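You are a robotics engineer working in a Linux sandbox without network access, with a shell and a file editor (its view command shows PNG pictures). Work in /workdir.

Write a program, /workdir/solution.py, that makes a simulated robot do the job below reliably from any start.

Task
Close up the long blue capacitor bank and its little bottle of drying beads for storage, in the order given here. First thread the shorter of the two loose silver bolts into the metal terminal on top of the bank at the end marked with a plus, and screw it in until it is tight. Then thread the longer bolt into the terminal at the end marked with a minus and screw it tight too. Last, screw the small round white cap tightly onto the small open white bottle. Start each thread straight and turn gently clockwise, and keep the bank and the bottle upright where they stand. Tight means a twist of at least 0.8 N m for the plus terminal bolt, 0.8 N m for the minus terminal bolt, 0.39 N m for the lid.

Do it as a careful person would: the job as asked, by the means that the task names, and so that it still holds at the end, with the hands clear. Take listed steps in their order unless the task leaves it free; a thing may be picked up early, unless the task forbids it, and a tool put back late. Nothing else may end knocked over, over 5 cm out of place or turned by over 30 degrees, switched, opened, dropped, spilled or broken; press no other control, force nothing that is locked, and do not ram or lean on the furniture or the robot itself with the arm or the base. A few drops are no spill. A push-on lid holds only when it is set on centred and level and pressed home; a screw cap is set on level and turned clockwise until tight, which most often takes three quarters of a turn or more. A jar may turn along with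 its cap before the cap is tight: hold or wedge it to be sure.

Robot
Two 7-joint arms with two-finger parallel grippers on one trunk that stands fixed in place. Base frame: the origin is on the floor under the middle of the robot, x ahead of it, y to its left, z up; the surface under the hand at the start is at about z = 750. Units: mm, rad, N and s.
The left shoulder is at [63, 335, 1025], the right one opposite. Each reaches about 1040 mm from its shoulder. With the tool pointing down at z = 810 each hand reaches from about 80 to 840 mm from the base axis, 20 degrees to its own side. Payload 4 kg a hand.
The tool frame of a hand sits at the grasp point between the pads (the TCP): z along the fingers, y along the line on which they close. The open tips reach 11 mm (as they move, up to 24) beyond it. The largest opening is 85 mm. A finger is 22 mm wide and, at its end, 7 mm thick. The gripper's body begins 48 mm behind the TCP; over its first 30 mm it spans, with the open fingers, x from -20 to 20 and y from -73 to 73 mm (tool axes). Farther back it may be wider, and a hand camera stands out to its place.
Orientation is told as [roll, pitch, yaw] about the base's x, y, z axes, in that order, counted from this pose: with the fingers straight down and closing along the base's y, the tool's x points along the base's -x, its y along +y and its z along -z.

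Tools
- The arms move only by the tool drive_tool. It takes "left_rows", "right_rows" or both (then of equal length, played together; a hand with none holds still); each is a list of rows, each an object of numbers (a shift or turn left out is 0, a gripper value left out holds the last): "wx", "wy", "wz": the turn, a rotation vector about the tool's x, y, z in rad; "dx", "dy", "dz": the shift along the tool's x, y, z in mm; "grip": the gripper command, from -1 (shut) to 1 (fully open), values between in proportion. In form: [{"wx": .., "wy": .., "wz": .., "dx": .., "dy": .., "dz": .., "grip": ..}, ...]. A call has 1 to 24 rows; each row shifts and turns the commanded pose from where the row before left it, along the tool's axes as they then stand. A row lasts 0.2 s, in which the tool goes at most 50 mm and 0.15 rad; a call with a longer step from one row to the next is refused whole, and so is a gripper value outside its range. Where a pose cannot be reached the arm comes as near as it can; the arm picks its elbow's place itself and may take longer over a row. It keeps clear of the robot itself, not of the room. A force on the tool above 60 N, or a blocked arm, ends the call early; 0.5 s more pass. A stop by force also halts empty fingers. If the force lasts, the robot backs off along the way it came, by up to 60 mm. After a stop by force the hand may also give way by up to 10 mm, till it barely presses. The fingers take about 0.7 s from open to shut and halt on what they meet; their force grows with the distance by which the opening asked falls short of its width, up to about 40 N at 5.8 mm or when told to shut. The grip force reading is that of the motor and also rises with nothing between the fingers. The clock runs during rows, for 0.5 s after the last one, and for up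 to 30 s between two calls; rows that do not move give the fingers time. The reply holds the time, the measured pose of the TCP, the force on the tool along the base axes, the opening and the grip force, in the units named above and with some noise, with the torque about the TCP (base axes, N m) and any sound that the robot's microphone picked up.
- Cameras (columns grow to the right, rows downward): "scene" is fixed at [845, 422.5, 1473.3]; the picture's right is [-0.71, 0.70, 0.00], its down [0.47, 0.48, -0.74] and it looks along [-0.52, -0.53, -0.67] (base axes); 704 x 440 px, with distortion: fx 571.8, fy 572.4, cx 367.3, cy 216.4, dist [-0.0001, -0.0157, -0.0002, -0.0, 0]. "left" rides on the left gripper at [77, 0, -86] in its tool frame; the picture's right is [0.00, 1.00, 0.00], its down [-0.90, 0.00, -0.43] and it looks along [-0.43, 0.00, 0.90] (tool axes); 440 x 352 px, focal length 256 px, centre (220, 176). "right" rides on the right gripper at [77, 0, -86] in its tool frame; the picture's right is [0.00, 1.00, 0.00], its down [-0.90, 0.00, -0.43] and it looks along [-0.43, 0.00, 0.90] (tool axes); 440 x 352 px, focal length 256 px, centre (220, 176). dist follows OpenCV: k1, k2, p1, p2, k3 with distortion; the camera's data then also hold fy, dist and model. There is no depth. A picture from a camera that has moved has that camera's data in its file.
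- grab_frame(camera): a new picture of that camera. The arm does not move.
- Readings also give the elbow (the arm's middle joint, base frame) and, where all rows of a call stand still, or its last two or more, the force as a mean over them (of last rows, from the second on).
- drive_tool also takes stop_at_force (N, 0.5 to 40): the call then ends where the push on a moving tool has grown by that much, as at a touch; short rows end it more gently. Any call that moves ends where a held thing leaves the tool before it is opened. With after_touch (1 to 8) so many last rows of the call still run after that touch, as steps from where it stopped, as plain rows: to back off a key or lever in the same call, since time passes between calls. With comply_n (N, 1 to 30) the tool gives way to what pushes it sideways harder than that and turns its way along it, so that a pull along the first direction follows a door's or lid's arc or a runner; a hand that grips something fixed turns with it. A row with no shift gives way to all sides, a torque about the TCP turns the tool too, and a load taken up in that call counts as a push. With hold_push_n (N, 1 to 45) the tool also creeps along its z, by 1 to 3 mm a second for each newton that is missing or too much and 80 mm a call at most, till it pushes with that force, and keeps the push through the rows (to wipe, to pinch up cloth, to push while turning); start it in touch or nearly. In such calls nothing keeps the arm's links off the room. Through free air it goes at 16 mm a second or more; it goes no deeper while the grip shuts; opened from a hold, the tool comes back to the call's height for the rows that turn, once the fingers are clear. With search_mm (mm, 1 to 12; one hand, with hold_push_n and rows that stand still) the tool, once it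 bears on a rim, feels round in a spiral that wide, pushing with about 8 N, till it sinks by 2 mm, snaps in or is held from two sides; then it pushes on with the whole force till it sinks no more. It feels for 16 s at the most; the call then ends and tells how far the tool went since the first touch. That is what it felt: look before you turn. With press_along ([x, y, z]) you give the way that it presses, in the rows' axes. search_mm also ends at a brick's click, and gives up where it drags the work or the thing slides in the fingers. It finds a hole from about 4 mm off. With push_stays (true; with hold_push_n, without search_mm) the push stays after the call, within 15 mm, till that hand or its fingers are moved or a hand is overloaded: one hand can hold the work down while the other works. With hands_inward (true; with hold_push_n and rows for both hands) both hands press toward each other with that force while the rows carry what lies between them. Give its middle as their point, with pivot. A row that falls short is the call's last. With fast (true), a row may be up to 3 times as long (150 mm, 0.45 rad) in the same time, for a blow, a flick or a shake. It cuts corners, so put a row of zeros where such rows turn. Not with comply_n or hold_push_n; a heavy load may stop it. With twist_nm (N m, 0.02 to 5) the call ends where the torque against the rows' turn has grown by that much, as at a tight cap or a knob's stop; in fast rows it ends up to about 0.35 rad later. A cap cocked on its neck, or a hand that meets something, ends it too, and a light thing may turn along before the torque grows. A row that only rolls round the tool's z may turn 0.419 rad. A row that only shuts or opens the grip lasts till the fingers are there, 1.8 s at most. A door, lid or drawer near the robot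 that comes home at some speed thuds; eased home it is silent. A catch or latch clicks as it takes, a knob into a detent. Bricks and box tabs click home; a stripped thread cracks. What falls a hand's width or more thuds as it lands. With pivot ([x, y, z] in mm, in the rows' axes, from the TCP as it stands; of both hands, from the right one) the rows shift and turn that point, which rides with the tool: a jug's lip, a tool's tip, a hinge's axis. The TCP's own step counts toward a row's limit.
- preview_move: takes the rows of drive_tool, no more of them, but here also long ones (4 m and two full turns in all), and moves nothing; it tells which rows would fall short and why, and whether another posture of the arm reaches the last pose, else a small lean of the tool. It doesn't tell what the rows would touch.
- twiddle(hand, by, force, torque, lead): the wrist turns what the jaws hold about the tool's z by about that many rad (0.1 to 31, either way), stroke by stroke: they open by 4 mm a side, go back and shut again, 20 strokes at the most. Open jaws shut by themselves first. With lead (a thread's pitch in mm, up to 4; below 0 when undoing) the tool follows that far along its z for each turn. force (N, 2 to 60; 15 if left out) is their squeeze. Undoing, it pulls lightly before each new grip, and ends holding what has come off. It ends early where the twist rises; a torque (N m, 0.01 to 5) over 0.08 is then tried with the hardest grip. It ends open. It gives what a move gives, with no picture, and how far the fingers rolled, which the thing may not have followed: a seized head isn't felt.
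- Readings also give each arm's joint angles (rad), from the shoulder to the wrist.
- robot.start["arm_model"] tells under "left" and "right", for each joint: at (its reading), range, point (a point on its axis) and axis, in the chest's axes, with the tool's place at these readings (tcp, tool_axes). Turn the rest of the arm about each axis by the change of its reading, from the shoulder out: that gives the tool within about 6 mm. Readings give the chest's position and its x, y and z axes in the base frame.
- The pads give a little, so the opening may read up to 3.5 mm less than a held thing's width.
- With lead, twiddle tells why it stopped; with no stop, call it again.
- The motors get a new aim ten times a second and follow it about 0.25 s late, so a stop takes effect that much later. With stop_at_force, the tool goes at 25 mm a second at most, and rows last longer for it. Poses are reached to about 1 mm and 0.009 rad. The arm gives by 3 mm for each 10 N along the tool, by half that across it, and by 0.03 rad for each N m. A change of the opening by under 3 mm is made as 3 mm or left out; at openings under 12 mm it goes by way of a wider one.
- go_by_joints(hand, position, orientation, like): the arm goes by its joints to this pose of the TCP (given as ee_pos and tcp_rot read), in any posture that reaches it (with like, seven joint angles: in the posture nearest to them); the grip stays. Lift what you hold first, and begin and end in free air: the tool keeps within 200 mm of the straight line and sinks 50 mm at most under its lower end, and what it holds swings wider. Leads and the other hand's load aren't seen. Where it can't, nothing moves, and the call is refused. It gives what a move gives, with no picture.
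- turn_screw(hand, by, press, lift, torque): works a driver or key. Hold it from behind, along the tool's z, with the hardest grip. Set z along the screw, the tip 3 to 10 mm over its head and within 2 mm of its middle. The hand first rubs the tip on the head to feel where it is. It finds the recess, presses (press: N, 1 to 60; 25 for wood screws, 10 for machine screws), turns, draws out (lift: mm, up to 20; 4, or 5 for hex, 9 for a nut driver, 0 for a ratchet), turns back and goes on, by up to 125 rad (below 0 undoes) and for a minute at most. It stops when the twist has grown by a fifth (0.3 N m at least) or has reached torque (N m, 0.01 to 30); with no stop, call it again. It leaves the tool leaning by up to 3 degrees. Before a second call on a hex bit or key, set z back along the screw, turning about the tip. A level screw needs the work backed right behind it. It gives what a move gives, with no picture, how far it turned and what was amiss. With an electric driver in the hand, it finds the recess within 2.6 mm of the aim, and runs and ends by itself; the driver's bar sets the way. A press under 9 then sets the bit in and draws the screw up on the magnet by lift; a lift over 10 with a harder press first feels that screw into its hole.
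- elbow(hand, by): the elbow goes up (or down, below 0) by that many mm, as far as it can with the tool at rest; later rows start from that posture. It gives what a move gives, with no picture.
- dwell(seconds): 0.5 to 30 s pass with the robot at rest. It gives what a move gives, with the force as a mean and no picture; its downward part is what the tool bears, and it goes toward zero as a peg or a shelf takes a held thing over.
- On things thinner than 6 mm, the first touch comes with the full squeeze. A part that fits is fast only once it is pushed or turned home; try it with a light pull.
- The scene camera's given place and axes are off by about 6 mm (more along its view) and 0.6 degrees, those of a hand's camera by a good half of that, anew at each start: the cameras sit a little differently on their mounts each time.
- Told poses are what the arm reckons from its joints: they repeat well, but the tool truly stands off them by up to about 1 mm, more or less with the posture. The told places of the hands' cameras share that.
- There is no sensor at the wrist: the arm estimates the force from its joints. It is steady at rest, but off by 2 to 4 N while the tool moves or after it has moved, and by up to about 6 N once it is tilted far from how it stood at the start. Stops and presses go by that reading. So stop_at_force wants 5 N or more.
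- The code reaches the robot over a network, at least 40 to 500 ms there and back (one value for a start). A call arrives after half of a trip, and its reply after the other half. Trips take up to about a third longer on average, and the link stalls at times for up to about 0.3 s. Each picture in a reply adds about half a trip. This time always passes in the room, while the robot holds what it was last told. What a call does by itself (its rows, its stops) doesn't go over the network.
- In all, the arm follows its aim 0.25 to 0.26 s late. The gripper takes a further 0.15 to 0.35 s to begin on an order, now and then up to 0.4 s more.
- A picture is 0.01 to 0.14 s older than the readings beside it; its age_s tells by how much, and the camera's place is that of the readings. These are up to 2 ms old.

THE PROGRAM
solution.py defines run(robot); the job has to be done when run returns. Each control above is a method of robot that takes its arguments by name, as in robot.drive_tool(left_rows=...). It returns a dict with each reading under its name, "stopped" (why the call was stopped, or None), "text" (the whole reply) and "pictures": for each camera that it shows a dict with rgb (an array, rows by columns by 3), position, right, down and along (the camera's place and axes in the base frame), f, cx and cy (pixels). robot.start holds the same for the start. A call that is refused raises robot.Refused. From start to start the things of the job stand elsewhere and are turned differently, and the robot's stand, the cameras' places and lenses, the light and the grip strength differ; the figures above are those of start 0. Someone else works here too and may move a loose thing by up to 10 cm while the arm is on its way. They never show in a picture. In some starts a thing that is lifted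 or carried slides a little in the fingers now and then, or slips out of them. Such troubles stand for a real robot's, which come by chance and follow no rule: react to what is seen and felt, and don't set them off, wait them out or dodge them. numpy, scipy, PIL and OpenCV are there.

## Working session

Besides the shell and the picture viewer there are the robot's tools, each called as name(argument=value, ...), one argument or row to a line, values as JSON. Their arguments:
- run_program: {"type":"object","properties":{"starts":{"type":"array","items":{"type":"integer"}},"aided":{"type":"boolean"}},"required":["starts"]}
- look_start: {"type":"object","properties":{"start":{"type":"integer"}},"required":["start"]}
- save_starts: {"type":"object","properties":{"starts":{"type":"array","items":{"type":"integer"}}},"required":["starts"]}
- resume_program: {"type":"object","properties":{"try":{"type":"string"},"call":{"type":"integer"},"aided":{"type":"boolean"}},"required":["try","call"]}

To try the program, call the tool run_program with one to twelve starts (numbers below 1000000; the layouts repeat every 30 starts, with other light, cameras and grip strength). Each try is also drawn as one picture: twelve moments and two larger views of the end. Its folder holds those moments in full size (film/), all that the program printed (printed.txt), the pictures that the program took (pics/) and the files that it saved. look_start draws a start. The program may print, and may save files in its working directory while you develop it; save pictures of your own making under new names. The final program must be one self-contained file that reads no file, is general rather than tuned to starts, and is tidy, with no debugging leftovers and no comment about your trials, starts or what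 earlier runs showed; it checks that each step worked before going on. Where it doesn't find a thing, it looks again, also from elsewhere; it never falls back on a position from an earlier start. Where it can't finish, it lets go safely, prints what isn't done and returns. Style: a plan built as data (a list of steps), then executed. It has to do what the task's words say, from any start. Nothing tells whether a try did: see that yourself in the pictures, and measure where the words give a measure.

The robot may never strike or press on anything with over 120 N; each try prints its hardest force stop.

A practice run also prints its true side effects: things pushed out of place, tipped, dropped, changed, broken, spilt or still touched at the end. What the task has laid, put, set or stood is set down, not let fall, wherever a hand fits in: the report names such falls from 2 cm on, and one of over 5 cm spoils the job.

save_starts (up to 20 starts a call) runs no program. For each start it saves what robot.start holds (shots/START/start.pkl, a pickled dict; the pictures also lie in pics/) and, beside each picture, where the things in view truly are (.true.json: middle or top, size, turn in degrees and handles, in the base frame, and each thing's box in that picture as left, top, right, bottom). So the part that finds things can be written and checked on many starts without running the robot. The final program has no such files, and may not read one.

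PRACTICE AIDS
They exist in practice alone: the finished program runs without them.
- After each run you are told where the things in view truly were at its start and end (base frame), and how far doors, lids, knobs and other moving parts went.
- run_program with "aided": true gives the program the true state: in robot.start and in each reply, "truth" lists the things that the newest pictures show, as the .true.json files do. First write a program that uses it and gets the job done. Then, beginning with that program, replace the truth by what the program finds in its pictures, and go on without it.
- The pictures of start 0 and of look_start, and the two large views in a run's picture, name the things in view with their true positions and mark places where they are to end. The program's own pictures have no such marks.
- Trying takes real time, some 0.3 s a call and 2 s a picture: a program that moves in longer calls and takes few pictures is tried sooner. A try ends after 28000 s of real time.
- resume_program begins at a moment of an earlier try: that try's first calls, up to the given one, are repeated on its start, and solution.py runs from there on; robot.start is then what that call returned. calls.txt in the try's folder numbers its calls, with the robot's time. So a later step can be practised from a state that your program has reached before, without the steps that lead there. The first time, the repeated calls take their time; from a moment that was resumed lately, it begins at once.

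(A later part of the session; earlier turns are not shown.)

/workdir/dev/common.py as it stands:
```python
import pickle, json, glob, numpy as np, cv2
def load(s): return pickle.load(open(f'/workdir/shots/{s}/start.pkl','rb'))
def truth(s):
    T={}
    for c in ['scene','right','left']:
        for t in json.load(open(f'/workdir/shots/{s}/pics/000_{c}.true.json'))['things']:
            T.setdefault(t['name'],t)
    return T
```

```bash
cd /workdir/dev; cat p_plan.py p_table.py d_truth.py
```

```text
Load = collections.namedtuple("Load", "name width centre hanging origin")
Reach = collections.namedtuple("Reach", "merit arm offset axes dip depth")
Lean = collections.namedtuple("Lean", "dip stroke favour")
Hold = collections.namedtuple("Hold", "dip past low swing opening passing")
Turning = collections.namedtuple("Turning", "first stroke dip favour")
Stance = collections.namedtuple("Stance", "merit holder turner hold angle joints turning gateway")

HAND_COLUMN = np.array([(0, 0, 0, 40), (0, 0, 100, 105), (0, 0, 200, 70), (0, 0, WRIST_BACK, 60)])
LEANS = [Lean(QUARTER, np.pi, 1.0)] + [Lean(QUARTER - lean, 2 * np.pi / 3, 0.9 - 0.5 * lean) for lean in (0.15, 0.3, 0.45, 0.6)]
GRIP_DEPTHS = [(24.0, 1.0), (16.0, 0.5), (8.0, 0.2)]
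WASHER_HOLDS = [(Hold(dip=np.radians(10), past=6.0, low=BANK_TOP + 1, swing=swing, opening=40.0, passing=TABLE + 200), liking)
                for swing, liking in [(0.46, 1.0), (0.37, 0.2), (0.25, 0.04)]]
BOTTLE_HOLD = Hold(dip=np.radians(10), past=10.0, low=TABLE + 27, swing=0.0, opening=51.0, passing=TABLE + 230)
WASHER_WAYS = [(hold, [Turning(first, hold.swing, dip, favour * liking) for first in (QUARTER, -QUARTER)
                       for dip, favour in [(QUARTER, 1.0), (QUARTER - 0.1, 0.5)]]) for hold, liking in WASHER_HOLDS]
CAP_TURNINGS = [Turning(first, stroke, QUARTER, favour * (1 - 0.1 * abs(first - stroke / 2)))
                for stroke, favour in [(QUARTER, 1.0), (QUARTER / 2, 0.6)]
                for first in np.linspace(stroke - 2.2, 2.2, 9)]


def side_pose(point, angle, hold, back=0.0, lift=0.0):
    """Pose of a nearly level hand whose lowest pad corner lies a little past the axis at point."""
    axes = pointing(angle, hold.dip)
    corner = at_height(point, hold.low + lift) + (hold.past - back) * heading(angle)
    return corner - axes @ [-PAD_HALF_WIDTH, 0, FINGERTIP], axes


def tips_at(point, angle, dip=QUARTER):
    """Pose of a hand from above whose shut fingertips are at point."""
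    axes = pointing(angle, dip)
    return point - FINGERTIP * axes[..., 2], axes


def gap_between(balls, others):
    offsets = balls[..., :, None, :3] - others[..., None, :, :3]
    return (np.linalg.norm(offsets, axis=-1) - balls[..., :, None, 3] - others[..., None, :, 3]).min((-1, -2))


def reach_down(arm, posts, place, rise, depth, dip, opening):
    """The roomiest way to bring the pads, to a depth, round a point that is rise above place, with place in sight."""
    aside = np.radians(np.arange(-150, 151, 10))
    axes = pointing(arm.facing(place) + aside, dip)
    offsets = rise * UP + (depth - FINGERTIP) * axes[..., 2]
    room = clearance(hand_balls(place + offsets, axes, opening), posts, table=False)
    sight_line = place + np.linspace(0, 1, 9)[:, None] * (offsets + axes @ CAMERA + (depth + 15) * UP)[:, None]
    in_sight = clearance(np.pad(sight_line, [(0, 0), (0, 0), (0, 1)]), posts, table=False)
    merits = ramp(room, 0, 15) * ramp(in_sight, 4, 14) * (1 - 0.05 * abs(aside)) * (1 + 0.1 * ramp(room, 15, 40))
    merits *= arm.ease(place + offsets, axes) * arm.ease(at_height(place, TABLE + 230), axes)
    best = merits.argmax()
    return Reach(merits[best], arm, offsets[best], axes[best], dip, depth)


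def leans(arms, point):
    """Merit, arm and lean of each way to turn something from above with the fingertips at point."""
    return [(lean.favour * arm.ease(*tips_at(point, arm.facing(point) + np.array([0, lean.stroke / 2]), lean.dip)).min(), arm, lean)
            for arm in arms for lean in LEANS]


def gateway(turner, point, angle, height, obstacles):
    """Merit and place of the better spot beside the holding hand by which the upper one comes and goes."""
    found = []
    for side in (QUARTER, -QUARTER):
        place = at_height(point + 130 * heading(angle + side), height)
        path = np.pad(np.linspace(turner.berth[0], place, 12), [(0, 0), (0, 1)])
        gap = gap_between(np.vstack(path[:, None] + HAND_COLUMN), obstacles)
        found.append((ramp(gap, 0, 30) * turner.ease(place, pointing(0.0)) * (1 - apart(place, turner.berth[0]) / 1e4), place))
    return max(found, key=by_score)


def side_holds(holder, posts, point, hold):
    """Merit, bearing and first posture of each way to hold from the side, with balls for its arm and hand."""
    angles = np.repeat(np.arange(60) * np.pi / 30, 12)
    scatter = np.random.default_rng(0).uniform(-1, 1, (len(angles), 7)) * [0.6, 0.3, 1.2, 0.2, 2.5, 1.5, 2.5]
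    poses = [side_pose(point, angles, hold, BACK_OFF, SWING_HEIGHT - hold.low), side_pose(point, angles, hold, BACK_OFF),
             side_pose(point, angles, hold), side_pose(point, angles - hold.swing, hold)]
    joints, reached = holder.follow(poses, scatter)
    links = np.stack([holder.link_balls(posture) for posture in joints], 1)
    hands = np.stack([hand_balls(*pose, hold.opening) for pose in poses], 1)
    resting = 4 if hold.low > BANK_TOP else 0
    merits = np.clip([reached, clearance(hands[..., resting:, :], posts, table=False).min(1) / 8,
                      clearance(links, posts).min(1) / 50, holder.slack(joints) / 0.4,
                      ramp(holder.frames(joints[2])[2][:, 3, 2], TABLE + 150, TABLE + 450)], 0, 1).prod(0)
    best = (np.argsort(-merits.reshape(60, -1), 1)[:, :3] + 12 * np.arange(60)[:, None]).ravel()
    return [(merits[i], angles[i], joints[0][i], links[i, 2:], hands[i, 2]) for i in best if merits[i] > 0.01]


def top_holds(turner, posts, point, dip):
    """Merit of reaching point from above at each of 60 bearings, with balls for the arm and the hand."""
    bearings = np.arange(60) * np.pi / 30
    pose = tips_at(np.tile(point, (60, 1)), bearings, dip)
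    (joints,), reached = turner.follow([pose], np.zeros((60, 7)))
    hands, links = hand_balls(*pose, 40.0), turner.link_balls(joints)
    room = clearance(hands[:, 4 if point[2] > BANK_TOP else 0:], posts, table=False)
    reached = reached * turner.ease(at_height(point, max(point[2], TABLE + 160)), pose[1])
    return reached * ramp(abs(wrap(bearings - turner.facing(point))), 3.0, 2.0) * ramp(room, 0, 8), links, hands


def stances(arms, posts, point, hold, turnings, liking=np.ones_like):
    """Ways for one hand to hold from the side while the other turns from above at point, best first."""
    found = []
    for holder, turner in (arms, arms[::-1]):
        above = {dip: top_holds(turner, posts, point, dip) for dip in {turning.dip for turning in turnings}}
        for merit, angle, joints, links, hand in side_holds(holder, posts, point, hold):
            passage, spot = gateway(turner, point, angle, hold.passing, np.vstack([*links, hand, [*(point + 45 * UP), 20]]))
            for turning in turnings:
                ease, upper_links, upper_hand = above[turning.dip]
                swept = np.rint((angle + turning.first - np.linspace(0, turning.stroke, 9)) * 30 / np.pi).astype(int) % 60
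                upper = np.r_[upper_links[swept[4]], upper_hand[swept[4]]]
                between = min(gap_between(links, upper).min(), gap_between(hand, upper_links[swept[4]]))
                total = merit * passage * turning.favour * ease[swept].min() * ramp(between, 0, 70) * liking(angle)
                found.append(Stance(total, holder, turner, hold, angle, joints, turning, spot))
    return sorted((stance for stance in found if stance.merit > 0.002), key=lambda stance: -stance.merit)


class Table:
    """What is known of the things on the table, and how the arms get about among them and look at them."""

    def __init__(self, robot):
        self.link = Link(robot)
        self.arms = Arm(self.link, "left"), Arm(self.link, "right")
        self.places, self.mounted, self.clutter, self.pictures, self.surveys = {}, {}, [], [], 0

    def other(self, arm):
        return self.arms[arm is self.arms[0]]

    def posts(self, without=()):
        """What stands on the table, as upright posts and walls: start, end, radius, top."""
        sizes = {name: (WASHER_RADIUS, length - WASHER_UP) for name, length in BOLT_LENGTH.items()}
        sizes.update(cap=(CAP_RADIUS, 0.0), bottle=(BOTTLE_AXES[0], 10.0))
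        places = {**self.places, **{name: self.places[base] + WASHER_UP * UP for name, base in self.mounted.items()}}
        posts = [(places[name], places[name], radius, places[name][2] + rise)
                 for name, (radius, rise) in sizes.items() if name in places and name not in without]
        if "plus" in places:
            posts.append((places["plus"], places["minus"], BANK_RADIUS, TERMINAL_Z))
        return posts + ([] if "clutter" in without else [(point, point, 8.0, TABLE + 110) for point in self.clutter])

    def floor(self, start, end):
        """The lowest TCP height at which an empty upright hand passes from start to end."""
        path = np.linspace(start[:2], end[:2], 20)
        tops = [top for a, b, radius, top in self.posts() if beside(path, a, b).min() < radius + 110]
        return max(tops + [TABLE + 70 if "plus" in self.places else TERMINAL_Z]) + FINGERTIP + 12

    def travel(self, arm, position, axes, **options):
        """Up, across and down."""
        height = self.floor(arm.position, position) + arm.hanging
        if arm.position[2] < height - 3:
            arm.move(at_height(arm.position, height))
        if position[2] < height - 3:
            arm.move(at_height(position, height), axes)
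        arm.move(position, axes, **options)

    def park(self, arm):
        if apart(arm.position, arm.berth[0]) > 20:
            with contextlib.suppress(OutOfReach):
                self.travel(arm, *arm.berth)
            arm.swing_upright(*arm.berth)

    def views(self):
        return [View(picture, arm.camera_error) for arm, picture in self.pictures]

    def look(self, arm):
        """A new view, kept for the search for things."""
        view = arm.view()
        self.pictures.append((arm, view.picture))
        return view

    def look_closely(self, point):
        """Two views of point from just above it, from either side."""
        arm = min(self.arms, key=lambda arm: apart(arm.shoulder, point))
        self.park(self.other(arm))
        views = []
        for side in (-1, 1):
            axes = pointing(arm.facing(point) + side * QUARTER)
            place = at_height(point - 15 * axes[:, 0], self.floor(point, point) + 25)
            place += min(0, FARTHEST_LOOK - apart(place, arm.shoulder)) * heading(arm.facing(place))
            self.travel(arm, place, axes)
            views.append(self.look(arm))
        return views

    def sight(self, views, what, guess, search, *half_axes, arc=FAR):
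        """Centre and turn of a round or oval thing that should be near guess."""
        fits = [fit_outline(view, guess, search, *half_axes, arc=arc) for view in views]
        for centre, angle, quality in fits: say("  sight", what, centre, "off", (centre - guess)[:2], np.degrees(angle), quality)  #D
        fits = [(centre, np.exp(2j * angle)) for centre, angle, quality in fits if quality > 0.3]
        if not fits:
            raise Setback(f"the {what} is not where it was")
        centres, turns = zip(*fits)
        return np.mean(centres, 0), np.angle(sum(turns)) / 2

    def survey(self):
        """Take pictures from high above; each further survey takes them from other places."""
        self.pictures = []
        if not self.surveys:
            for arm in self.arms:
                self.pictures.append((arm, self.link.robot.start["pictures"][arm.name]))
                arm.swing_upright(*arm.berth)
        shift = min(self.surveys, 1) * heading(2.4 * self.surveys)
        self.surveys += 1
        for arm, outlooks in zip(self.arms, OUTLOOKS):
            self.park(self.other(arm))
            for x, y, degrees in outlooks:
                with contextlib.suppress(OutOfReach):
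                    self.travel(arm, [x, y, SWING_HEIGHT + 10] + 40 * shift, pointing(np.radians(degrees) + 0.5 * shift[1]))
                self.look(arm)

    def find_cap(self):
        """Find the cap on the table or, once it has been handled, on the bottle."""
        views = self.views()
        score, place = max(candidates(views, "cap") + [(0.0, None)], key=by_score)
        say("  cap", score, place)  #D
        if score > 0.35:
            self.places["cap"] = place
            self.mounted.pop("cap", None)
        elif "cap" not in self.mounted:
            if "bottle" not in self.places or support(views, "capped bottle", at_height(self.places["bottle"], CAPPED_Z)) < 0.25:
                raise Setback("the cap is not to be seen")
            self.mounted["cap"] = "bottle"

    def calibrate(self, hand):
        """Find how a hand's camera sits on its mount by looking at the cap from six sides."""
        arm = self.arms[hand == "right"]
        self.park(self.other(arm))
        cap, views, centres = self.places["cap"], [], []
        for side, back, aside, rise in [(1, 60, 0, 120), (1, 10, -60, 0), (1, 10, 60, 0), (-1, 10, -60, 0), (-1, 10, 60, 0), (-1, 60, 0, 120)]:
            axes = pointing(arm.facing(cap) + side * QUARTER)
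            self.travel(arm, at_height(cap - axes @ [back, aside, 0], self.floor(cap, cap) + rise), axes)
            views.append(self.look(arm))
            centres.append(self.sight(views[-1:], "cap", cap, 25, CAP_RADIUS)[0])
        error, cap, misfit = mount_error(views, centres)
        say("CAL", hand, error * [1, 1, 1, 1000, 1000, 1000], cap, misfit)  #D
        if misfit > 1.0:
            raise Setback("the sightings of the cap disagree")
        arm.camera_error, self.places["cap"] = error, cap

    def find_bank(self):
        """Find both terminals; once their signs are known, each keeps the name of the nearer old place."""
        views, known = self.views(), [self.places[end] for end in ("plus", "minus") if end in self.places]
        found = candidates(views, "terminal") + (candidates(views, "washer") if known else [])
        say("  bank", [(round(float(s), 2), p.round().tolist()) for s, p in found if s > 0.12])  #D
        pairs = [(one * two, a, b) for one, a in found for two, b in found
                 if min(one, two) > 0.15 and abs(apart(a, b) - TERMINAL_SPAN) < 8
                 and (not known or apart(a, known[0]) < apart(b, known[0]))]
        if pairs:
            ends = max(pairs, key=by_score)[1:]
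            if not known or max(map(apart, ends, known)) > 4:
                self.places["plus"], self.places["minus"] = (at_height(end, TERMINAL_Z) for end in ends)
        elif not any(score > 0.3 and apart(place, end) < 4 for score, place in found for end in known):
            raise Setback("the bank's terminals are not to be seen")

    def read_signs(self):
        ends = [self.places["plus"], self.places["minus"]]
        bars = [cross_bar(self.look_closely(end), end, other) for end, other in (ends, ends[::-1])]
        say("  signs", np.array(bars))  #D
        if max(bars) < 0.35 or min(bars) > 0.5 * max(bars):
            raise Setback("the signs on the bank cannot be told apart")
        self.places["plus"], self.places["minus"] = ends if bars[0] > bars[1] else ends[::-1]

    def find_bottle(self):
        kind = "capped bottle" if "cap" in self.mounted else "bottle"
        known = [at_height(self.places["bottle"], KINDS[kind][1])] if "bottle" in self.places else []
        for place in [place for _, place in candidates(self.views(), kind)[:3]] + known:
            score = support(self.look_closely(place), kind, place)
            say("  " + kind, place, score)  #D
            if score > 0.15:
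                self.places["bottle"] = at_height(place, MOUTH_Z)
                return
        raise Setback("the bottle is not to be seen")

    def standing_bolt(self, bolt):
        """Where the washer of a bolt is that stands on the table."""
        views, length = self.views(), BOLT_LENGTH[bolt]
        taken = [self.places[name] for name in ("cap", "bottle") if name in self.places]
        places = [at_height(place, TABLE) for place in spots(views, "bolt") if all(apart(place, other) > 28 for other in taken)]
        found = sorted((bolt_match(views, place, UP, length) for place in places), key=by_score, reverse=True)
        for score, tip in found[:3]:
            if score > 0.12:
                views = self.look_closely(tip)
                matches = {name: bolt_match(views, tip, UP, size) for name, size in BOLT_LENGTH.items()}
                say("  " + bolt, score, tip, {k: round(float(v[0]), 2) for k, v in matches.items()})  #D
                if matches[bolt][0] >= max(0.25, *map(by_score, matches.values())):
                    return matches[bolt][1] + WASHER_UP * UP
        return None

    def bolt_on_bank(self):
        """Where the washer of a loose bolt is that has come to stand on top of the bank."""
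        plus, minus = self.places["plus"], self.places["minus"]
        taken = [self.places[base] for base in self.mounted.values()]
        found = [place for score, place in candidates(self.views(), "washer")
                 if score > 0.12 and beside(place[:2], plus, minus) < BANK_RADIUS and all(apart(place, other) > 20 for other in taken)]
        for place in found[:3]:
            on_terminal = min(apart(place, plus), apart(place, minus)) < TERMINAL_RADIUS + 3
            washer, views = at_height(place, (TERMINAL_Z if on_terminal else BANK_TOP) + WASHER_UP), self.look_closely(place)
            fits = [fit_outline(view, washer, 8, WASHER_RADIUS) for view in views]
            say("  on bank", washer, [(c.round(1).tolist(), round(float(q), 2)) for c, _, q in fits], support(views, "washer", place))  #D
            if min(quality for _, _, quality in fits) > 0.4 and apart(fits[0][0], fits[1][0]) < 4:
                return (fits[0][0] + fits[1][0]) / 2
        return None

    def find_bolt(self, bolt):
        if bolt not in self.mounted:
            self.places.pop(bolt, None)
            for search in (functools.partial(self.standing_bolt, bolt), self.bolt_on_bank):
                if (place := search()) is not None:
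                    self.places[bolt] = place
                    return
            raise Setback(f"the {bolt} is not to be seen")

    def find_clutter(self):
        points = other_things(self.views(), self.places.get("cap", self.places["bottle"]))
        for start, end, radius, _ in self.posts(["clutter"]):
            points = points[beside(points[:, :2], start, end) > radius + 42]
        self.clutter = list(points)
        say("  clutter", len(points), {k: v.round(1).tolist() for k, v in self.places.items()})  #D
import pickle
LOG=open('log.txt','w') if __name__!='lib' else None
def truth_places(job):
    T={}
    for t in job.link.robot.start.get('truth',[]): T[t['name']]=t
    for o in job.raw:
        for t in o.get('truth',[]): T[t['name']]=t
    b=T['supercapacitor bank']; u=heading(np.radians(b['yaw'])); c=np.array(b['centre'])
    job.places={'plus':at_height(c-159.2*u,893),'minus':at_height(c+166.8*u,893),'short bolt':at_height(T['plus terminal bolt']['centre'],759.3),'long bolt':at_height(T['minus terminal bolt']['centre'],759.3),'cap':at_height(T['lid']['centre'],762),'bottle':at_height(T['silica gel bottle']['centre'],814)}
    return T
def hook(job,robot):
    job.raw=[]; g=robot.grab_frame
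    class P:
        def __getattr__(s,k): return getattr(robot,k)
        def grab_frame(s,camera):
            o=g(camera=camera); job.raw.append(o); return o
    job.link.robot=P()
    c=job.link.call; f=open('trace.txt','w')
    def call(tool,**k):
        o=c(tool,**k)
        for h in ('left','right'):
            if h+'_rows' in k or k.get('hand')==h:
                print(o['t'],tool[:5],h[0],len(k.get(h+'_rows',[])),o[h+'_ee_pos'],np.round(np.degrees(o[h+'_tcp_rot'])).astype(int).tolist(),np.round(o[h+'_joint angles'],1).tolist(),'el',np.round(o[h+'_elbow']).astype(int).tolist(),'F',o[h+'_contact_force'],o[h+'_opening'],(o['stopped'] or '')[:90],extra(o) or '',file=f,flush=True)
        return o
    job.link.call=call
def st(arm,tag): say(tag,arm.position,'yaw',np.degrees(arm.read('tcp_rot')),'F',arm.read('contact_force'),'T',arm.read('wrist_torque'),arm.opening,(arm.link.readings['stopped'] or '')[:20], extra(arm.link.readings))
def extra(o): return [l for l in o['text'].split('\n') if l and not l.startswith(('left_','right_','chest','t:','left joints allow','right joints allow','stopped'))]
def tr(job,cam,*names):
    o=job.link.robot.grab_frame(camera=cam)
    for t in o.get('truth',[]):
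        if any(n in t['name'] for n in names): say('      truth',t['name'],t['centre'],t.get('yaw'),t.get('tilt'))
def verbose(job,*arms):
    c=job.link.call
    def call(tool,**k):
        o=c(tool,**k)
        for a in arms: st(a,'    . '+a.name[0])
        return o
    job.link.call=call

def say(*a):
    print(*[np.round(x, 2).tolist() if isinstance(x, np.ndarray) else round(float(x), 2) if isinstance(x, float) else x for x in a], file=LOG, flush=True)
def yaws(job, arm):
    if 'truth' not in job.link.robot.start: return np.zeros(5)
    names=['plus terminal bolt','minus terminal bolt','supercapacitor bank','lid','silica gel bottle']
    T={t['name']:t for t in job.link.robot.grab_frame(camera=arm.name).get('truth',[])}
    return np.array([T[n]['yaw'] if n in T else np.nan for n in names])
```

```bash
cd /workdir/dev; cat p_job.py; cat lib.py ed.py t2.py
```

```text
def peak(twists):
    """The greatest mean of three readings in a row."""
    return np.convolve(twists, np.ones(3) / 3).max()


def ring(radius):
    return list(radius * heading(np.arange(6) * np.pi / 3))


class Job(Table):
    """The work of the hands."""

    def __init__(self, robot):
        super().__init__(robot)
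        self.stance, self.lean, self.bottle_lie = None, None, 0.0

    def carrier(self):
        return next(arm for arm in self.arms if arm.load)

    def reach(self, arm, name, *how):
        """The best way for an arm to reach down to a thing; a way that comes near the clutter counts for less."""
        clear, close = (reach_down(arm, self.posts(without), self.places[name], *how) for without in ([name], [name, "clutter"]))
        return max(clear, close._replace(merit=0.1 * close.merit), key=by_score)

    def pick(self, name, radius, width, hanging, reach):
        """Take a thing from above, after two looks at its round top or washer."""
        arm, axes, place = reach.arm, reach.axes, self.places[name]
        say("  pick", name, arm.name, reach.merit, "angle", np.degrees(bearing(axes[:, 0])), "dip", np.degrees(reach.dip), reach.depth)  #D
        self.park(self.other(arm))
        arm.grip(width + 17)
        self.travel(arm, place + reach.offset + (reach.depth + 47) * UP, axes, within=1.5)
        place = self.sight([arm.view()], name, place, 14, radius)[0]
        arm.move(place + reach.offset + (reach.depth + 15) * UP, axes, within=0.5)
        self.places[name] = place = self.sight([arm.view()], name, place, 4, radius)[0]
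        arm.move(place + reach.offset, axes, step=5, within=0.5, stop_at_force=10)
        arm.take(name, width)
        st(arm, "  gripped")  #D
        arm.load = Load(name, width, (self.places.pop(name) - arm.position) @ arm.axes, hanging, (arm.position, axes))
        arm.rise(25)
        arm.check_load()

    def put_back(self, arm):
        position, axes = arm.load.origin
        with contextlib.suppress(Setback):
            self.travel(arm, position + 30 * UP, axes)
        arm.touch_down(arm.position[2] - TABLE)

    def bolt_leans(self, bolt, terminal):
        found = [way for way in leans(self.arms, self.places[terminal] + (BOLT_LENGTH[bolt] + 12) * UP) if way[0] > 0]
        if not found:
            raise Hopeless(f"the {terminal} terminal is out of reach")
        return found

    def pick_bolt(self, bolt, terminal):
        """Take a bolt by the flange under its head, well down the pads, leaning where reach or room call for it."""
        if bolt in self.mounted:
            return
        flange = BOLT_LENGTH[bolt] - FLANGE_DOWN
        ways = [(merit * liking * reach.merit, reach, lean) for merit, arm, lean in self.bolt_leans(bolt, terminal)
                for depth, liking in GRIP_DEPTHS for reach in [self.reach(arm, bolt, flange - WASHER_UP, depth, lean.dip, 34)]]
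        merit, reach, self.lean = max(ways, key=by_score)
        if not merit:
            raise Setback(f"there is no room to take the {bolt}")
        self.pick(bolt, WASHER_RADIUS, 2 * FLANGE_RADIUS, flange, reach)

    def start_bolt(self, bolt, terminal):
        """Stand the bolt on its hole and turn it under a light push until it withstands a pull."""
        if bolt in self.mounted:
            return
        arm, hole, stroke = self.carrier(), self.places[terminal], self.lean.stroke
        angle = arm.facing(hole) + stroke / 2
        hover, axes = tips_at(hole + (arm.hanging + 12) * UP - 25 * heading(angle), angle, self.lean.dip)
        self.travel(arm, hover, axes, within=1.5)
        self.places[terminal] = hole = self.sight([arm.view()], "terminal", hole, 14, TERMINAL_RADIUS)[0]
        aim = hole - axes @ arm.load.centre
        for offset in [0 * UP, 0 * UP, *ring(1.8)]:
            arm.move(at_height(aim, arm.position[2]), axes, within=0.7)
            arm.touch_down(48, force=7)
            st(arm, "  touch")  #D
            washer = self.sight([arm.view()], bolt, hole + (WASHER_UP - 1) * UP, 8, WASHER_RADIUS, arc=NEAR)[0]
            aim = at_height(arm.position + hole + offset - washer, arm.position[2] + 4)
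            arm.move(aim, axes, within=0.5)
            arm.touch_down(12, force=7)
            st(arm, "  touch")  #D
            arm.drive(arm.rows_about(hole + offset, stroke), hold_push_n=6, press_along=(-UP @ axes).tolist())
            height = arm.position[2]
            st(arm, "  turned")  #D
            arm.drive([row(UP @ axes)] * 9 + [{}])
            st(arm, "  pulled")  #D
            arm.check_load()
            if arm.position[2] < height + 2.5:
                arm.drive([row(-5 * UP @ axes), {}])
                arm.let_go()
                self.mounted[bolt] = terminal
                return
        raise Setback("the thread did not catch")

    def run_down(self, bolt, terminal):
        """Turn a started bolt by its flange, stroke by stroke; once it is seated the fingers slide round it."""
        _, arm, lean = max(self.bolt_leans(bolt, terminal), key=by_score)
        hole = self.places[terminal]
        axes = pointing(arm.facing(hole) + lean.stroke / 2, lean.dip)
        position = hole + (BOLT_LENGTH[bolt] - THREAD_DEPTH - FLANGE_DOWN) * UP + (7 - FINGERTIP) * axes[:, 2]
        say("  lean", arm.name, np.degrees(lean.dip))  #D
        self.park(self.other(arm))
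        arm.grip(31)
        self.travel(arm, position + 28 * UP, axes, within=1.0)
        arm.move(position, axes, step=5, stop_at_force=10)
        for _ in range(round(2 * np.pi / lean.stroke * (THREAD_DEPTH / PITCH + 0.5))):
            arm.move(position, axes, within=0.7)
            arm.take(bolt, 2 * FLANGE_RADIUS)
            if arm.drive(arm.rows_about(hole, lean.stroke, PITCH * lean.stroke / (2 * np.pi))):
                raise Setback("the hand was stopped while it turned")
            st(arm, f"  stroke tw {arm.twist(hole):.2f} {yaws(self, arm)[:3]}")  #D
            arm.grip(31)
        arm.rise(35)
        self.places[terminal] = at_height(self.sight([arm.view()], "washer", at_height(hole, SEAT_Z), 6, WASHER_RADIUS)[0], TERMINAL_Z)

    def take_stance(self, point, without, ways, liking=np.ones_like):
        """Choose how both hands work at point, and swing the holding one in, a little short of it."""
        for ignored in (without, without + ["clutter"]):
            posts = self.posts(ignored) + TRUNK
            found = [stance for hold, turnings in ways for stance in stances(self.arms, posts, point, hold, turnings, liking)]
            for stance in sorted(found, key=by_score, reverse=True)[:12]:
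                holder, hold = stance.holder, stance.hold
                self.park(stance.turner)
                self.park(holder)
                holder.grip(hold.opening)
                say("  stance", stance.merit, holder.name, np.degrees(stance.angle), np.degrees(np.array(stance.turning[:3])), stance.joints, stance.gateway)  #D
                if holder.swing_to(*side_pose(point, stance.angle, hold, BACK_OFF, SWING_HEIGHT - hold.low), stance.joints):
                    self.stance = stance, point
                    holder.move(*side_pose(point, stance.angle, hold, BACK_OFF, 70))
                    holder.move(*side_pose(point, stance.angle, hold, BACK_OFF, 12), stop_at_force=15)
                    return stance
        raise Setback("the arms find no way to work there together")

    def bring_turner(self, opening):
        """Bring the upper hand in past the holding one, to above the work; gives its axes."""
        stance, point = self.stance
        above, axes = tips_at(at_height(point, stance.hold.passing - FINGERTIP), stance.angle + stance.turning.first, stance.turning.dip)
        stance.turner.grip(opening)
        stance.turner.move(stance.gateway, axes)
        stance.turner.move(above, axes)
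        return axes

    def leave_stance(self):
        (stance, point), self.stance = self.stance, None
        holder, turner = stance.holder, stance.turner
        for arm in (turner, holder):
            arm.let_go()
        with contextlib.suppress(Setback):
            if apart(turner.position, point) < 100:
                turner.move(at_height(turner.position, stance.hold.passing))
                turner.move(stance.gateway)
            self.park(turner)
        holder.grip(stance.hold.opening)
        holder.move(side_pose(point, holder.angle, stance.hold, BACK_OFF, 12)[0])
        holder.move(at_height(holder.position, SWING_HEIGHT))
        holder.swing_upright(*holder.berth)

    def turn_stepwise(self, centres, gauge, steps, enough=np.inf):
        """Turn hands clockwise about their centres in small steps; gives what gauge reads after each."""
        twists = []
        while len(twists) < steps and peak(twists + [0]) < enough:
            if self.link.drive({arm: arm.rows_about(centre, 0.04, step=0.021) + [{}] * 3 for arm, centre in centres.items()}):
                raise Setback("a hand was stopped while it tightened")
            twists.append(gauge())
        say("   twists", np.array(twists), "peak", peak(twists), [float(arm.read("grasp_force")) for arm in self.arms], yaws(self, self.stance[0].turner))  #D
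        return twists

    def tighten_bolt(self, bolt, terminal):
        """One hand's grip is too weak for the twist, so both take the washer, from the side and from above, and turn it."""
        washer = at_height(self.places[terminal], SEAT_Z)
        stance = self.take_stance(at_height(washer, BANK_TOP + 1), [bolt], WASHER_WAYS)
        holder, turner, hold = stance.holder, stance.turner, stance.hold
        holder.move(*side_pose(washer, stance.angle, hold, 30, 12), within=1.0)
        centre = self.sight([holder.view()], "washer", washer, 5, WASHER_RADIUS)[0]
        holder.move(*side_pose(centre, stance.angle, hold, 0, 5), step=12, within=0.6, stop_at_force=10)
        holder.touch_down(20)
        holder.rise(1)
        st(holder, "  side touch")  #D
        axes = self.bring_turner(hold.opening)
        turner.move(at_height(washer, BANK_TOP + 40) - FINGERTIP * axes[:, 2], axes, within=1.0, stop_at_force=10)
        turner.move(at_height(washer, BANK_TOP + 10) - FINGERTIP * axes[:, 2], axes, within=0.5, stop_at_force=10)
        turner.touch_down(24)
        turner.rise(1)
        st(turner, "  top touch")  #D
        twist = self.twist_washer({holder: centre, turner: washer}, hold)
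        self.leave_stance()
        if twist < 0.55:
            raise Setback(f"the {bolt} still turns freely")
        if twist < BOLT_TWIST:
            print(f"The {bolt} is as tight as both hands can turn it, but they felt only {twist:.2f} N m.")

    def twist_washer(self, centres, hold):
        """Turn with both hands, pass by pass, until the twist is ample or grows no more; gives the twist reached."""
        angles, steps, peaks, idle = {arm: arm.angle for arm in centres}, int(hold.swing / 0.04), [], 0.0

        def sweep(enough=np.inf):
            twists = self.turn_stepwise(centres, lambda: sum(arm.twist(centre) for arm, centre in centres.items()) - idle, steps, enough)
            self.link.drive({arm: [grip_row(hold.opening), {}, {}] for arm in centres})
            self.link.drive({arm: arm.rows_about(centre, wrap(arm.angle - angles[arm])) + [{}] for arm, centre in centres.items()})
            return twists

        idle, ample = np.mean(sweep()), 1.45 * BOLT_TWIST
        for _ in range(6):
            for arm in centres:
                arm.take("washer", 2 * WASHER_RADIUS)
            peaks.append(peak(sweep(ample)))
            if max(peaks) >= ample or (max(peaks) > BOLT_TWIST + 0.1 and sum(twist > 0.55 for twist in peaks) >= 3):
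                break
        return max(peaks)

    def pick_cap(self):
        """Note how the bottle stands, and take the cap with the arm that reaches both best."""
        if "cap" in self.mounted:
            return
        mouth = self.places["bottle"]
        self.places["bottle"], self.bottle_lie = self.sight(self.look_closely(mouth), "bottle", mouth, 12, *MOUTH_AXES)
        ways = [(reach.merit * self.over_bottle(arm).merit, reach) for arm in self.arms
                for reach in [self.reach(arm, "cap", 0, CAP_HEIGHT - 2, QUARTER, 48)]]
        merit, reach = max(ways, key=by_score)
        if not merit:
            raise Setback("neither arm reaches both the cap and the bottle")
        self.pick("cap", CAP_RADIUS, 2 * CAP_RADIUS, CAP_HEIGHT, reach)

    def over_bottle(self, arm):
        return self.reach(arm, "bottle", CAPPED_Z - MOUTH_Z, CAP_HEIGHT - 2, QUARTER, 45)

    def set_cap(self):
        """Set the cap level on the neck; the height at which it touches tells whether it sits over the rim or on it."""
        if "cap" in self.mounted:
            return
        arm, mouth = self.carrier(), self.places["bottle"]
        axes = self.over_bottle(arm).axes
        self.travel(arm, mouth + (CAP_HEIGHT + 22) * UP - axes @ arm.load.centre - 28 * axes[:, 0], axes, within=1.5)
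        views = [arm.view()]
        self.places["bottle"] = mouth = self.sight(views, "bottle", mouth, 10, *MOUTH_AXES)[0]
        cap = self.sight(views, "cap", arm.position + arm.axes @ arm.load.centre, 8, CAP_RADIUS)[0] - arm.position
        arm.move(mouth + (CAP_HEIGHT + 12) * UP - cap, axes, within=1.0)
        for offset in [0 * UP, *ring(1.0), *ring(2.0), *ring(3.2)]:
            arm.move(mouth + offset + (CAP_HEIGHT + 3) * UP - cap, axes, step=5, within=0.5)
            arm.touch_down(22)
            st(arm, f"  cap top {arm.position[2] + cap[2]:.1f} off {(arm.position + cap - mouth)[:2].round(1)}")  #D
            if arm.position[2] + cap[2] < CAPPED_Z + 2:
                arm.let_go()
                self.mounted["cap"] = "bottle"
                arm.rise(25)
                tr(self, arm.name, "lid", "bottle")  #D
                return
            arm.rise(3)
        raise Setback("the cap does not go over the neck")

    def bottle_askew(self, angle):
        """How far the bottle's long axis is turned from a holding hand's bearing."""
        return wrap(2 * (self.bottle_lie - angle)) / 2

    def hold_bottle(self):
        """Hold the bottle from the side, best so that its oval body wedges against the cap's turn, and come down round the cap."""
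        def liking(angle):
            return 0.2 + 0.8 * ramp(abs(self.bottle_askew(angle - 0.44)), 1.05, 0.7)

        cap = at_height(self.places["bottle"], CAPPED_Z)
        stance = self.take_stance(at_height(cap, MOUTH_Z - 5), ["bottle", "cap"], [(BOTTLE_HOLD, CAP_TURNINGS)], liking)
        holder, turner, hold = stance.holder, stance.turner, stance.hold
        holder.move(*side_pose(cap, stance.angle, hold, 45, 12), within=1.0, stop_at_force=15)
        self.sight([holder.view()], "cap", cap, 8, CAP_RADIUS)
        holder.move(*side_pose(cap, stance.angle, hold), step=12, within=0.6, stop_at_force=10)
        holder.take("bottle", sum(BOTTLE_AXES), 10)
        st(holder, f"  side grip, askew {np.degrees(self.bottle_askew(stance.angle)):.0f}")  #D
        axes = self.bring_turner(46)
        turner.move(cap + (FINGERTIP + 30) * UP, axes, within=1.0)
        cap = self.sight([turner.view()], "cap", cap, 8, CAP_RADIUS)[0]
        self.places["bottle"] = at_height(cap, MOUTH_Z)
        tr(self, turner.name, "lid", "bottle")  #D
        turner.move(cap + (FINGERTIP - CAP_HEIGHT + 2.5) * UP, axes, step=10, within=0.5, stop_at_force=10)

    def screw_cap(self):
        """Turn the cap in strokes until it resists, then in small steps until it is tight."""
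        stance, mouth = self.stance[0], self.places["bottle"]
        holder, turner, axes, idle = stance.holder, stance.turner, stance.turner.axes, 0.0

        def gauge():
            return (2 * turner.twist(mouth) - holder.twist(mouth)) / 3 - idle

        def regrip():
            turner.grip(44)
            turner.move(at_height(mouth, turner.position[2]), axes, within=0.7)
            turner.take("cap", 2 * CAP_RADIUS)

        idle = np.mean(self.turn_stepwise({turner: mouth}, gauge, 6))
        for _ in range(round(6 * np.pi / stance.turning.stroke)):
            regrip()
            stopped = turner.drive(turner.rows_about(mouth, stance.turning.stroke, step=0.1) + [{}], hold_push_n=6, twist_nm=0.3)
            st(turner, f"  cap tw {gauge():.2f} {holder.opening} {yaws(self, turner)[3:]}")  #D
            if stopped or gauge() > 0.3:
                regrip()
                if peak(self.turn_stepwise({turner: mouth}, gauge, 14, 1.45 * CAP_TWIST)) > 1.15 * CAP_TWIST:
                    break
        else:
            raise Setback("the cap does not get tight")
        self.square_bottle()
        self.leave_stance()

    def square_bottle(self):
        """Turn the bottle back by its cap if it went round in the holding hand, whose opening tells by how much."""
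        stance, (long, short) = self.stance[0], BOTTLE_AXES
        before = self.bottle_askew(stance.angle)
        askew = np.arcsin(np.sqrt(ramp(((stance.holder.opening + 0.7) / 2) ** 2, short ** 2, long ** 2)))
        turned = (np.copysign(askew * (askew > 0.25), before) - before + 2.4) % np.pi - 2.4
        stance.holder.grip(stance.hold.opening)
        if abs(turned) > 0.25:
            stance.turner.drive(stance.turner.rows_about(self.places["bottle"], turned, step=0.05) + [{}])
        say("  bottle turned", np.degrees(turned), yaws(self, stance.turner)[3:])  #D

    def back_off(self):
        """After a setback: put back what is carried, let go, and bring both hands clear."""
        for arm in self.arms:
            if arm.still_holds():
                with contextlib.suppress(Setback):
                    self.put_back(arm)
            arm.let_go()
        if self.stance:
            with contextlib.suppress(Setback):
                self.leave_stance()
        for arm in sorted(self.arms, key=lambda arm: arm.position[2], reverse=True):
            with contextlib.suppress(Setback):
                self.park(arm)


Step = collections.namedtuple("Step", "stage words action things", defaults=[()])

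PLAN = [
    Step("search", "look over the table", Job.survey),
    Step("search", "find the cap", Job.find_cap),
    Step("left camera", "calibrate the left camera", Job.calibrate, ("left",)),
    Step("right camera", "calibrate the right camera", Job.calibrate, ("right",)),
    Step("search", "find the bank", Job.find_bank),
    Step("signs", "read the signs on the bank", Job.read_signs),
    Step("search", "find the bottle", Job.find_bottle),
    Step("search", "find the long bolt", Job.find_bolt, ("long bolt",)),
    Step("search", "find the short bolt", Job.find_bolt, ("short bolt",)),
    Step("search", "note what else is on the table", Job.find_clutter),
    Step("plus", "pick up the short bolt", Job.pick_bolt, ("short bolt", "plus")),
    Step("plus", "thread the short bolt into the plus terminal", Job.start_bolt, ("short bolt", "plus")),
    Step("plus", "screw the short bolt in", Job.run_down, ("short bolt", "plus")),
    Step("plus", "tighten the short bolt", Job.tighten_bolt, ("short bolt", "plus")),
    Step("minus", "pick up the long bolt", Job.pick_bolt, ("long bolt", "minus")),
    Step("minus", "thread the long bolt into the minus terminal", Job.start_bolt, ("long bolt", "minus")),
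    Step("minus", "screw the long bolt in", Job.run_down, ("long bolt", "minus")),
    Step("minus", "tighten the long bolt", Job.tighten_bolt, ("long bolt", "minus")),
    Step("cap", "pick up the cap", Job.pick_cap),
    Step("cap", "set the cap on the bottle", Job.set_cap),
    Step("cap", "take hold of the bottle", Job.hold_bottle),
    Step("cap", "screw the cap tight", Job.screw_cap),
]


def run(robot):
    """Work through the plan; a setback calls for a new search and for the steps of its own stage again."""
    job, done, setbacks = Job(robot), set(), collections.Counter()
    hook(job, robot)  #D
    while len(done) < len(PLAN):
        step = next(step for step in PLAN if step not in done)
        say("STEP", job.link.readings["t"], step.words)  #D
        try:
            step.action(job, *step.things)
            done.add(step)
        except Setback as trouble:
            print(f"Could not {step.words}: {trouble}.")
            say("SETBACK", trouble)  #D
            job.back_off()
            setbacks[step] += 1
            if setbacks[step] == TRIES or isinstance(trouble, Hopeless):
                left = [other.words for other in PLAN[PLAN.index(step):] if other not in done]
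                print(f"Not done: {'; '.join(left)}.")
                return
            done -= {other for other in PLAN if other.stage in ("search", step.stage)}
    print("Both bolts and the cap are screwed on.")
import sys; sys.path.insert(0,'/workdir/dev')
from common import *
for _f in 'p_head p_see p_fit p_find p_arm p_plan p_table p_job d_truth'.split(): exec(compile(open(f'/workdir/dev/{_f}.py').read(),_f+'.py','exec'))
class Fake:
    def __init__(s,n): s.start=load(n); s.start['truth']=list(truth(n).values())
def fakejob(n):
    job=Job(Fake(n)); job.raw=[]; job.T=truth_places(job); return job
def edit(name, *pairs):
    s=open(name).read()
    for a,b in pairs:
        assert s.count(a)==1,(name,a,s.count(a))
        s=s.replace(a,b)
    open(name,'w').write(s)
from lib import *
import time
def one(n):
    try: job=fakejob(n)
    except KeyError as e: return f'{n} missing'
    out=[]; t0=time.time()
    def opts(point,without,ways,liking=np.ones_like):
        posts=job.posts(without)+TRUNK
        return sorted([s for h,t in ways for s in stances(job.arms,posts,point,h,t,liking)],key=by_score,reverse=True)
    def show(S):
        if not S: return 'NONE'
        s=S[0]; return ' '.join(map(str,('%.2f'%s.merit,s.holder.name[0],round(np.degrees(wrap(s.angle))),np.degrees(s.turning[:3]).round().astype(int).tolist())))
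    for name,bolt in (('plus','short bolt'),('minus','long bolt')):
        p=job.places[name]
        try:
            flange=BOLT_LENGTH[bolt]-FLANGE_DOWN
            ways=[(m*l*r.merit,r,lean) for m,arm,lean in job.bolt_leans(bolt,name) for d,l in GRIP_DEPTHS for r in [job.reach(arm,bolt,flange-WASHER_UP,d,lean.dip,34)]]
            m,r,lean=max(ways,key=by_score); b=max(job.bolt_leans(bolt,name),key=by_score)
            out.append(f'pick {m:.2f} {r.arm.name[0]} dip{np.degrees(r.dip):.0f} d{r.depth:.0f} run {b[1].name[0]}{np.degrees(b[2].dip):.0f}')
        except Hopeless: out.append('HOPELESS')
        job.mounted[bolt]=name
        out.append(show(opts(at_height(p,BANK_TOP+1),[bolt],WASHER_WAYS)))
    job.bottle_lie=np.radians(job.T['silica gel bottle']['yaw'])
    ways=[(r.merit*job.over_bottle(a).merit,r) for a in job.arms for r in [job.reach(a,'cap',0,10,QUARTER,48)]]
    m,r=max(ways,key=by_score); out.append(f'cap {m:.2f} {r.arm.name[0]}')
    job.mounted['cap']='bottle'
    S=opts(at_height(job.places['bottle'],809),['bottle','cap'],[(BOTTLE_HOLD,CAP_TURNINGS)],lambda a:0.2+0.8*ramp(abs(job.bottle_askew(a-0.44)),1.05,0.7))
    out.append(show(S)+(f' ask {np.degrees(job.bottle_askew(S[0].angle)):.0f}' if S else ''))
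    return f'{n} '+' | '.join(out)+' %.0fs'%(time.time()-t0)
import multiprocessing as mp
with mp.Pool(2) as P: print('\n'.join(P.map(one,range(30))))
```

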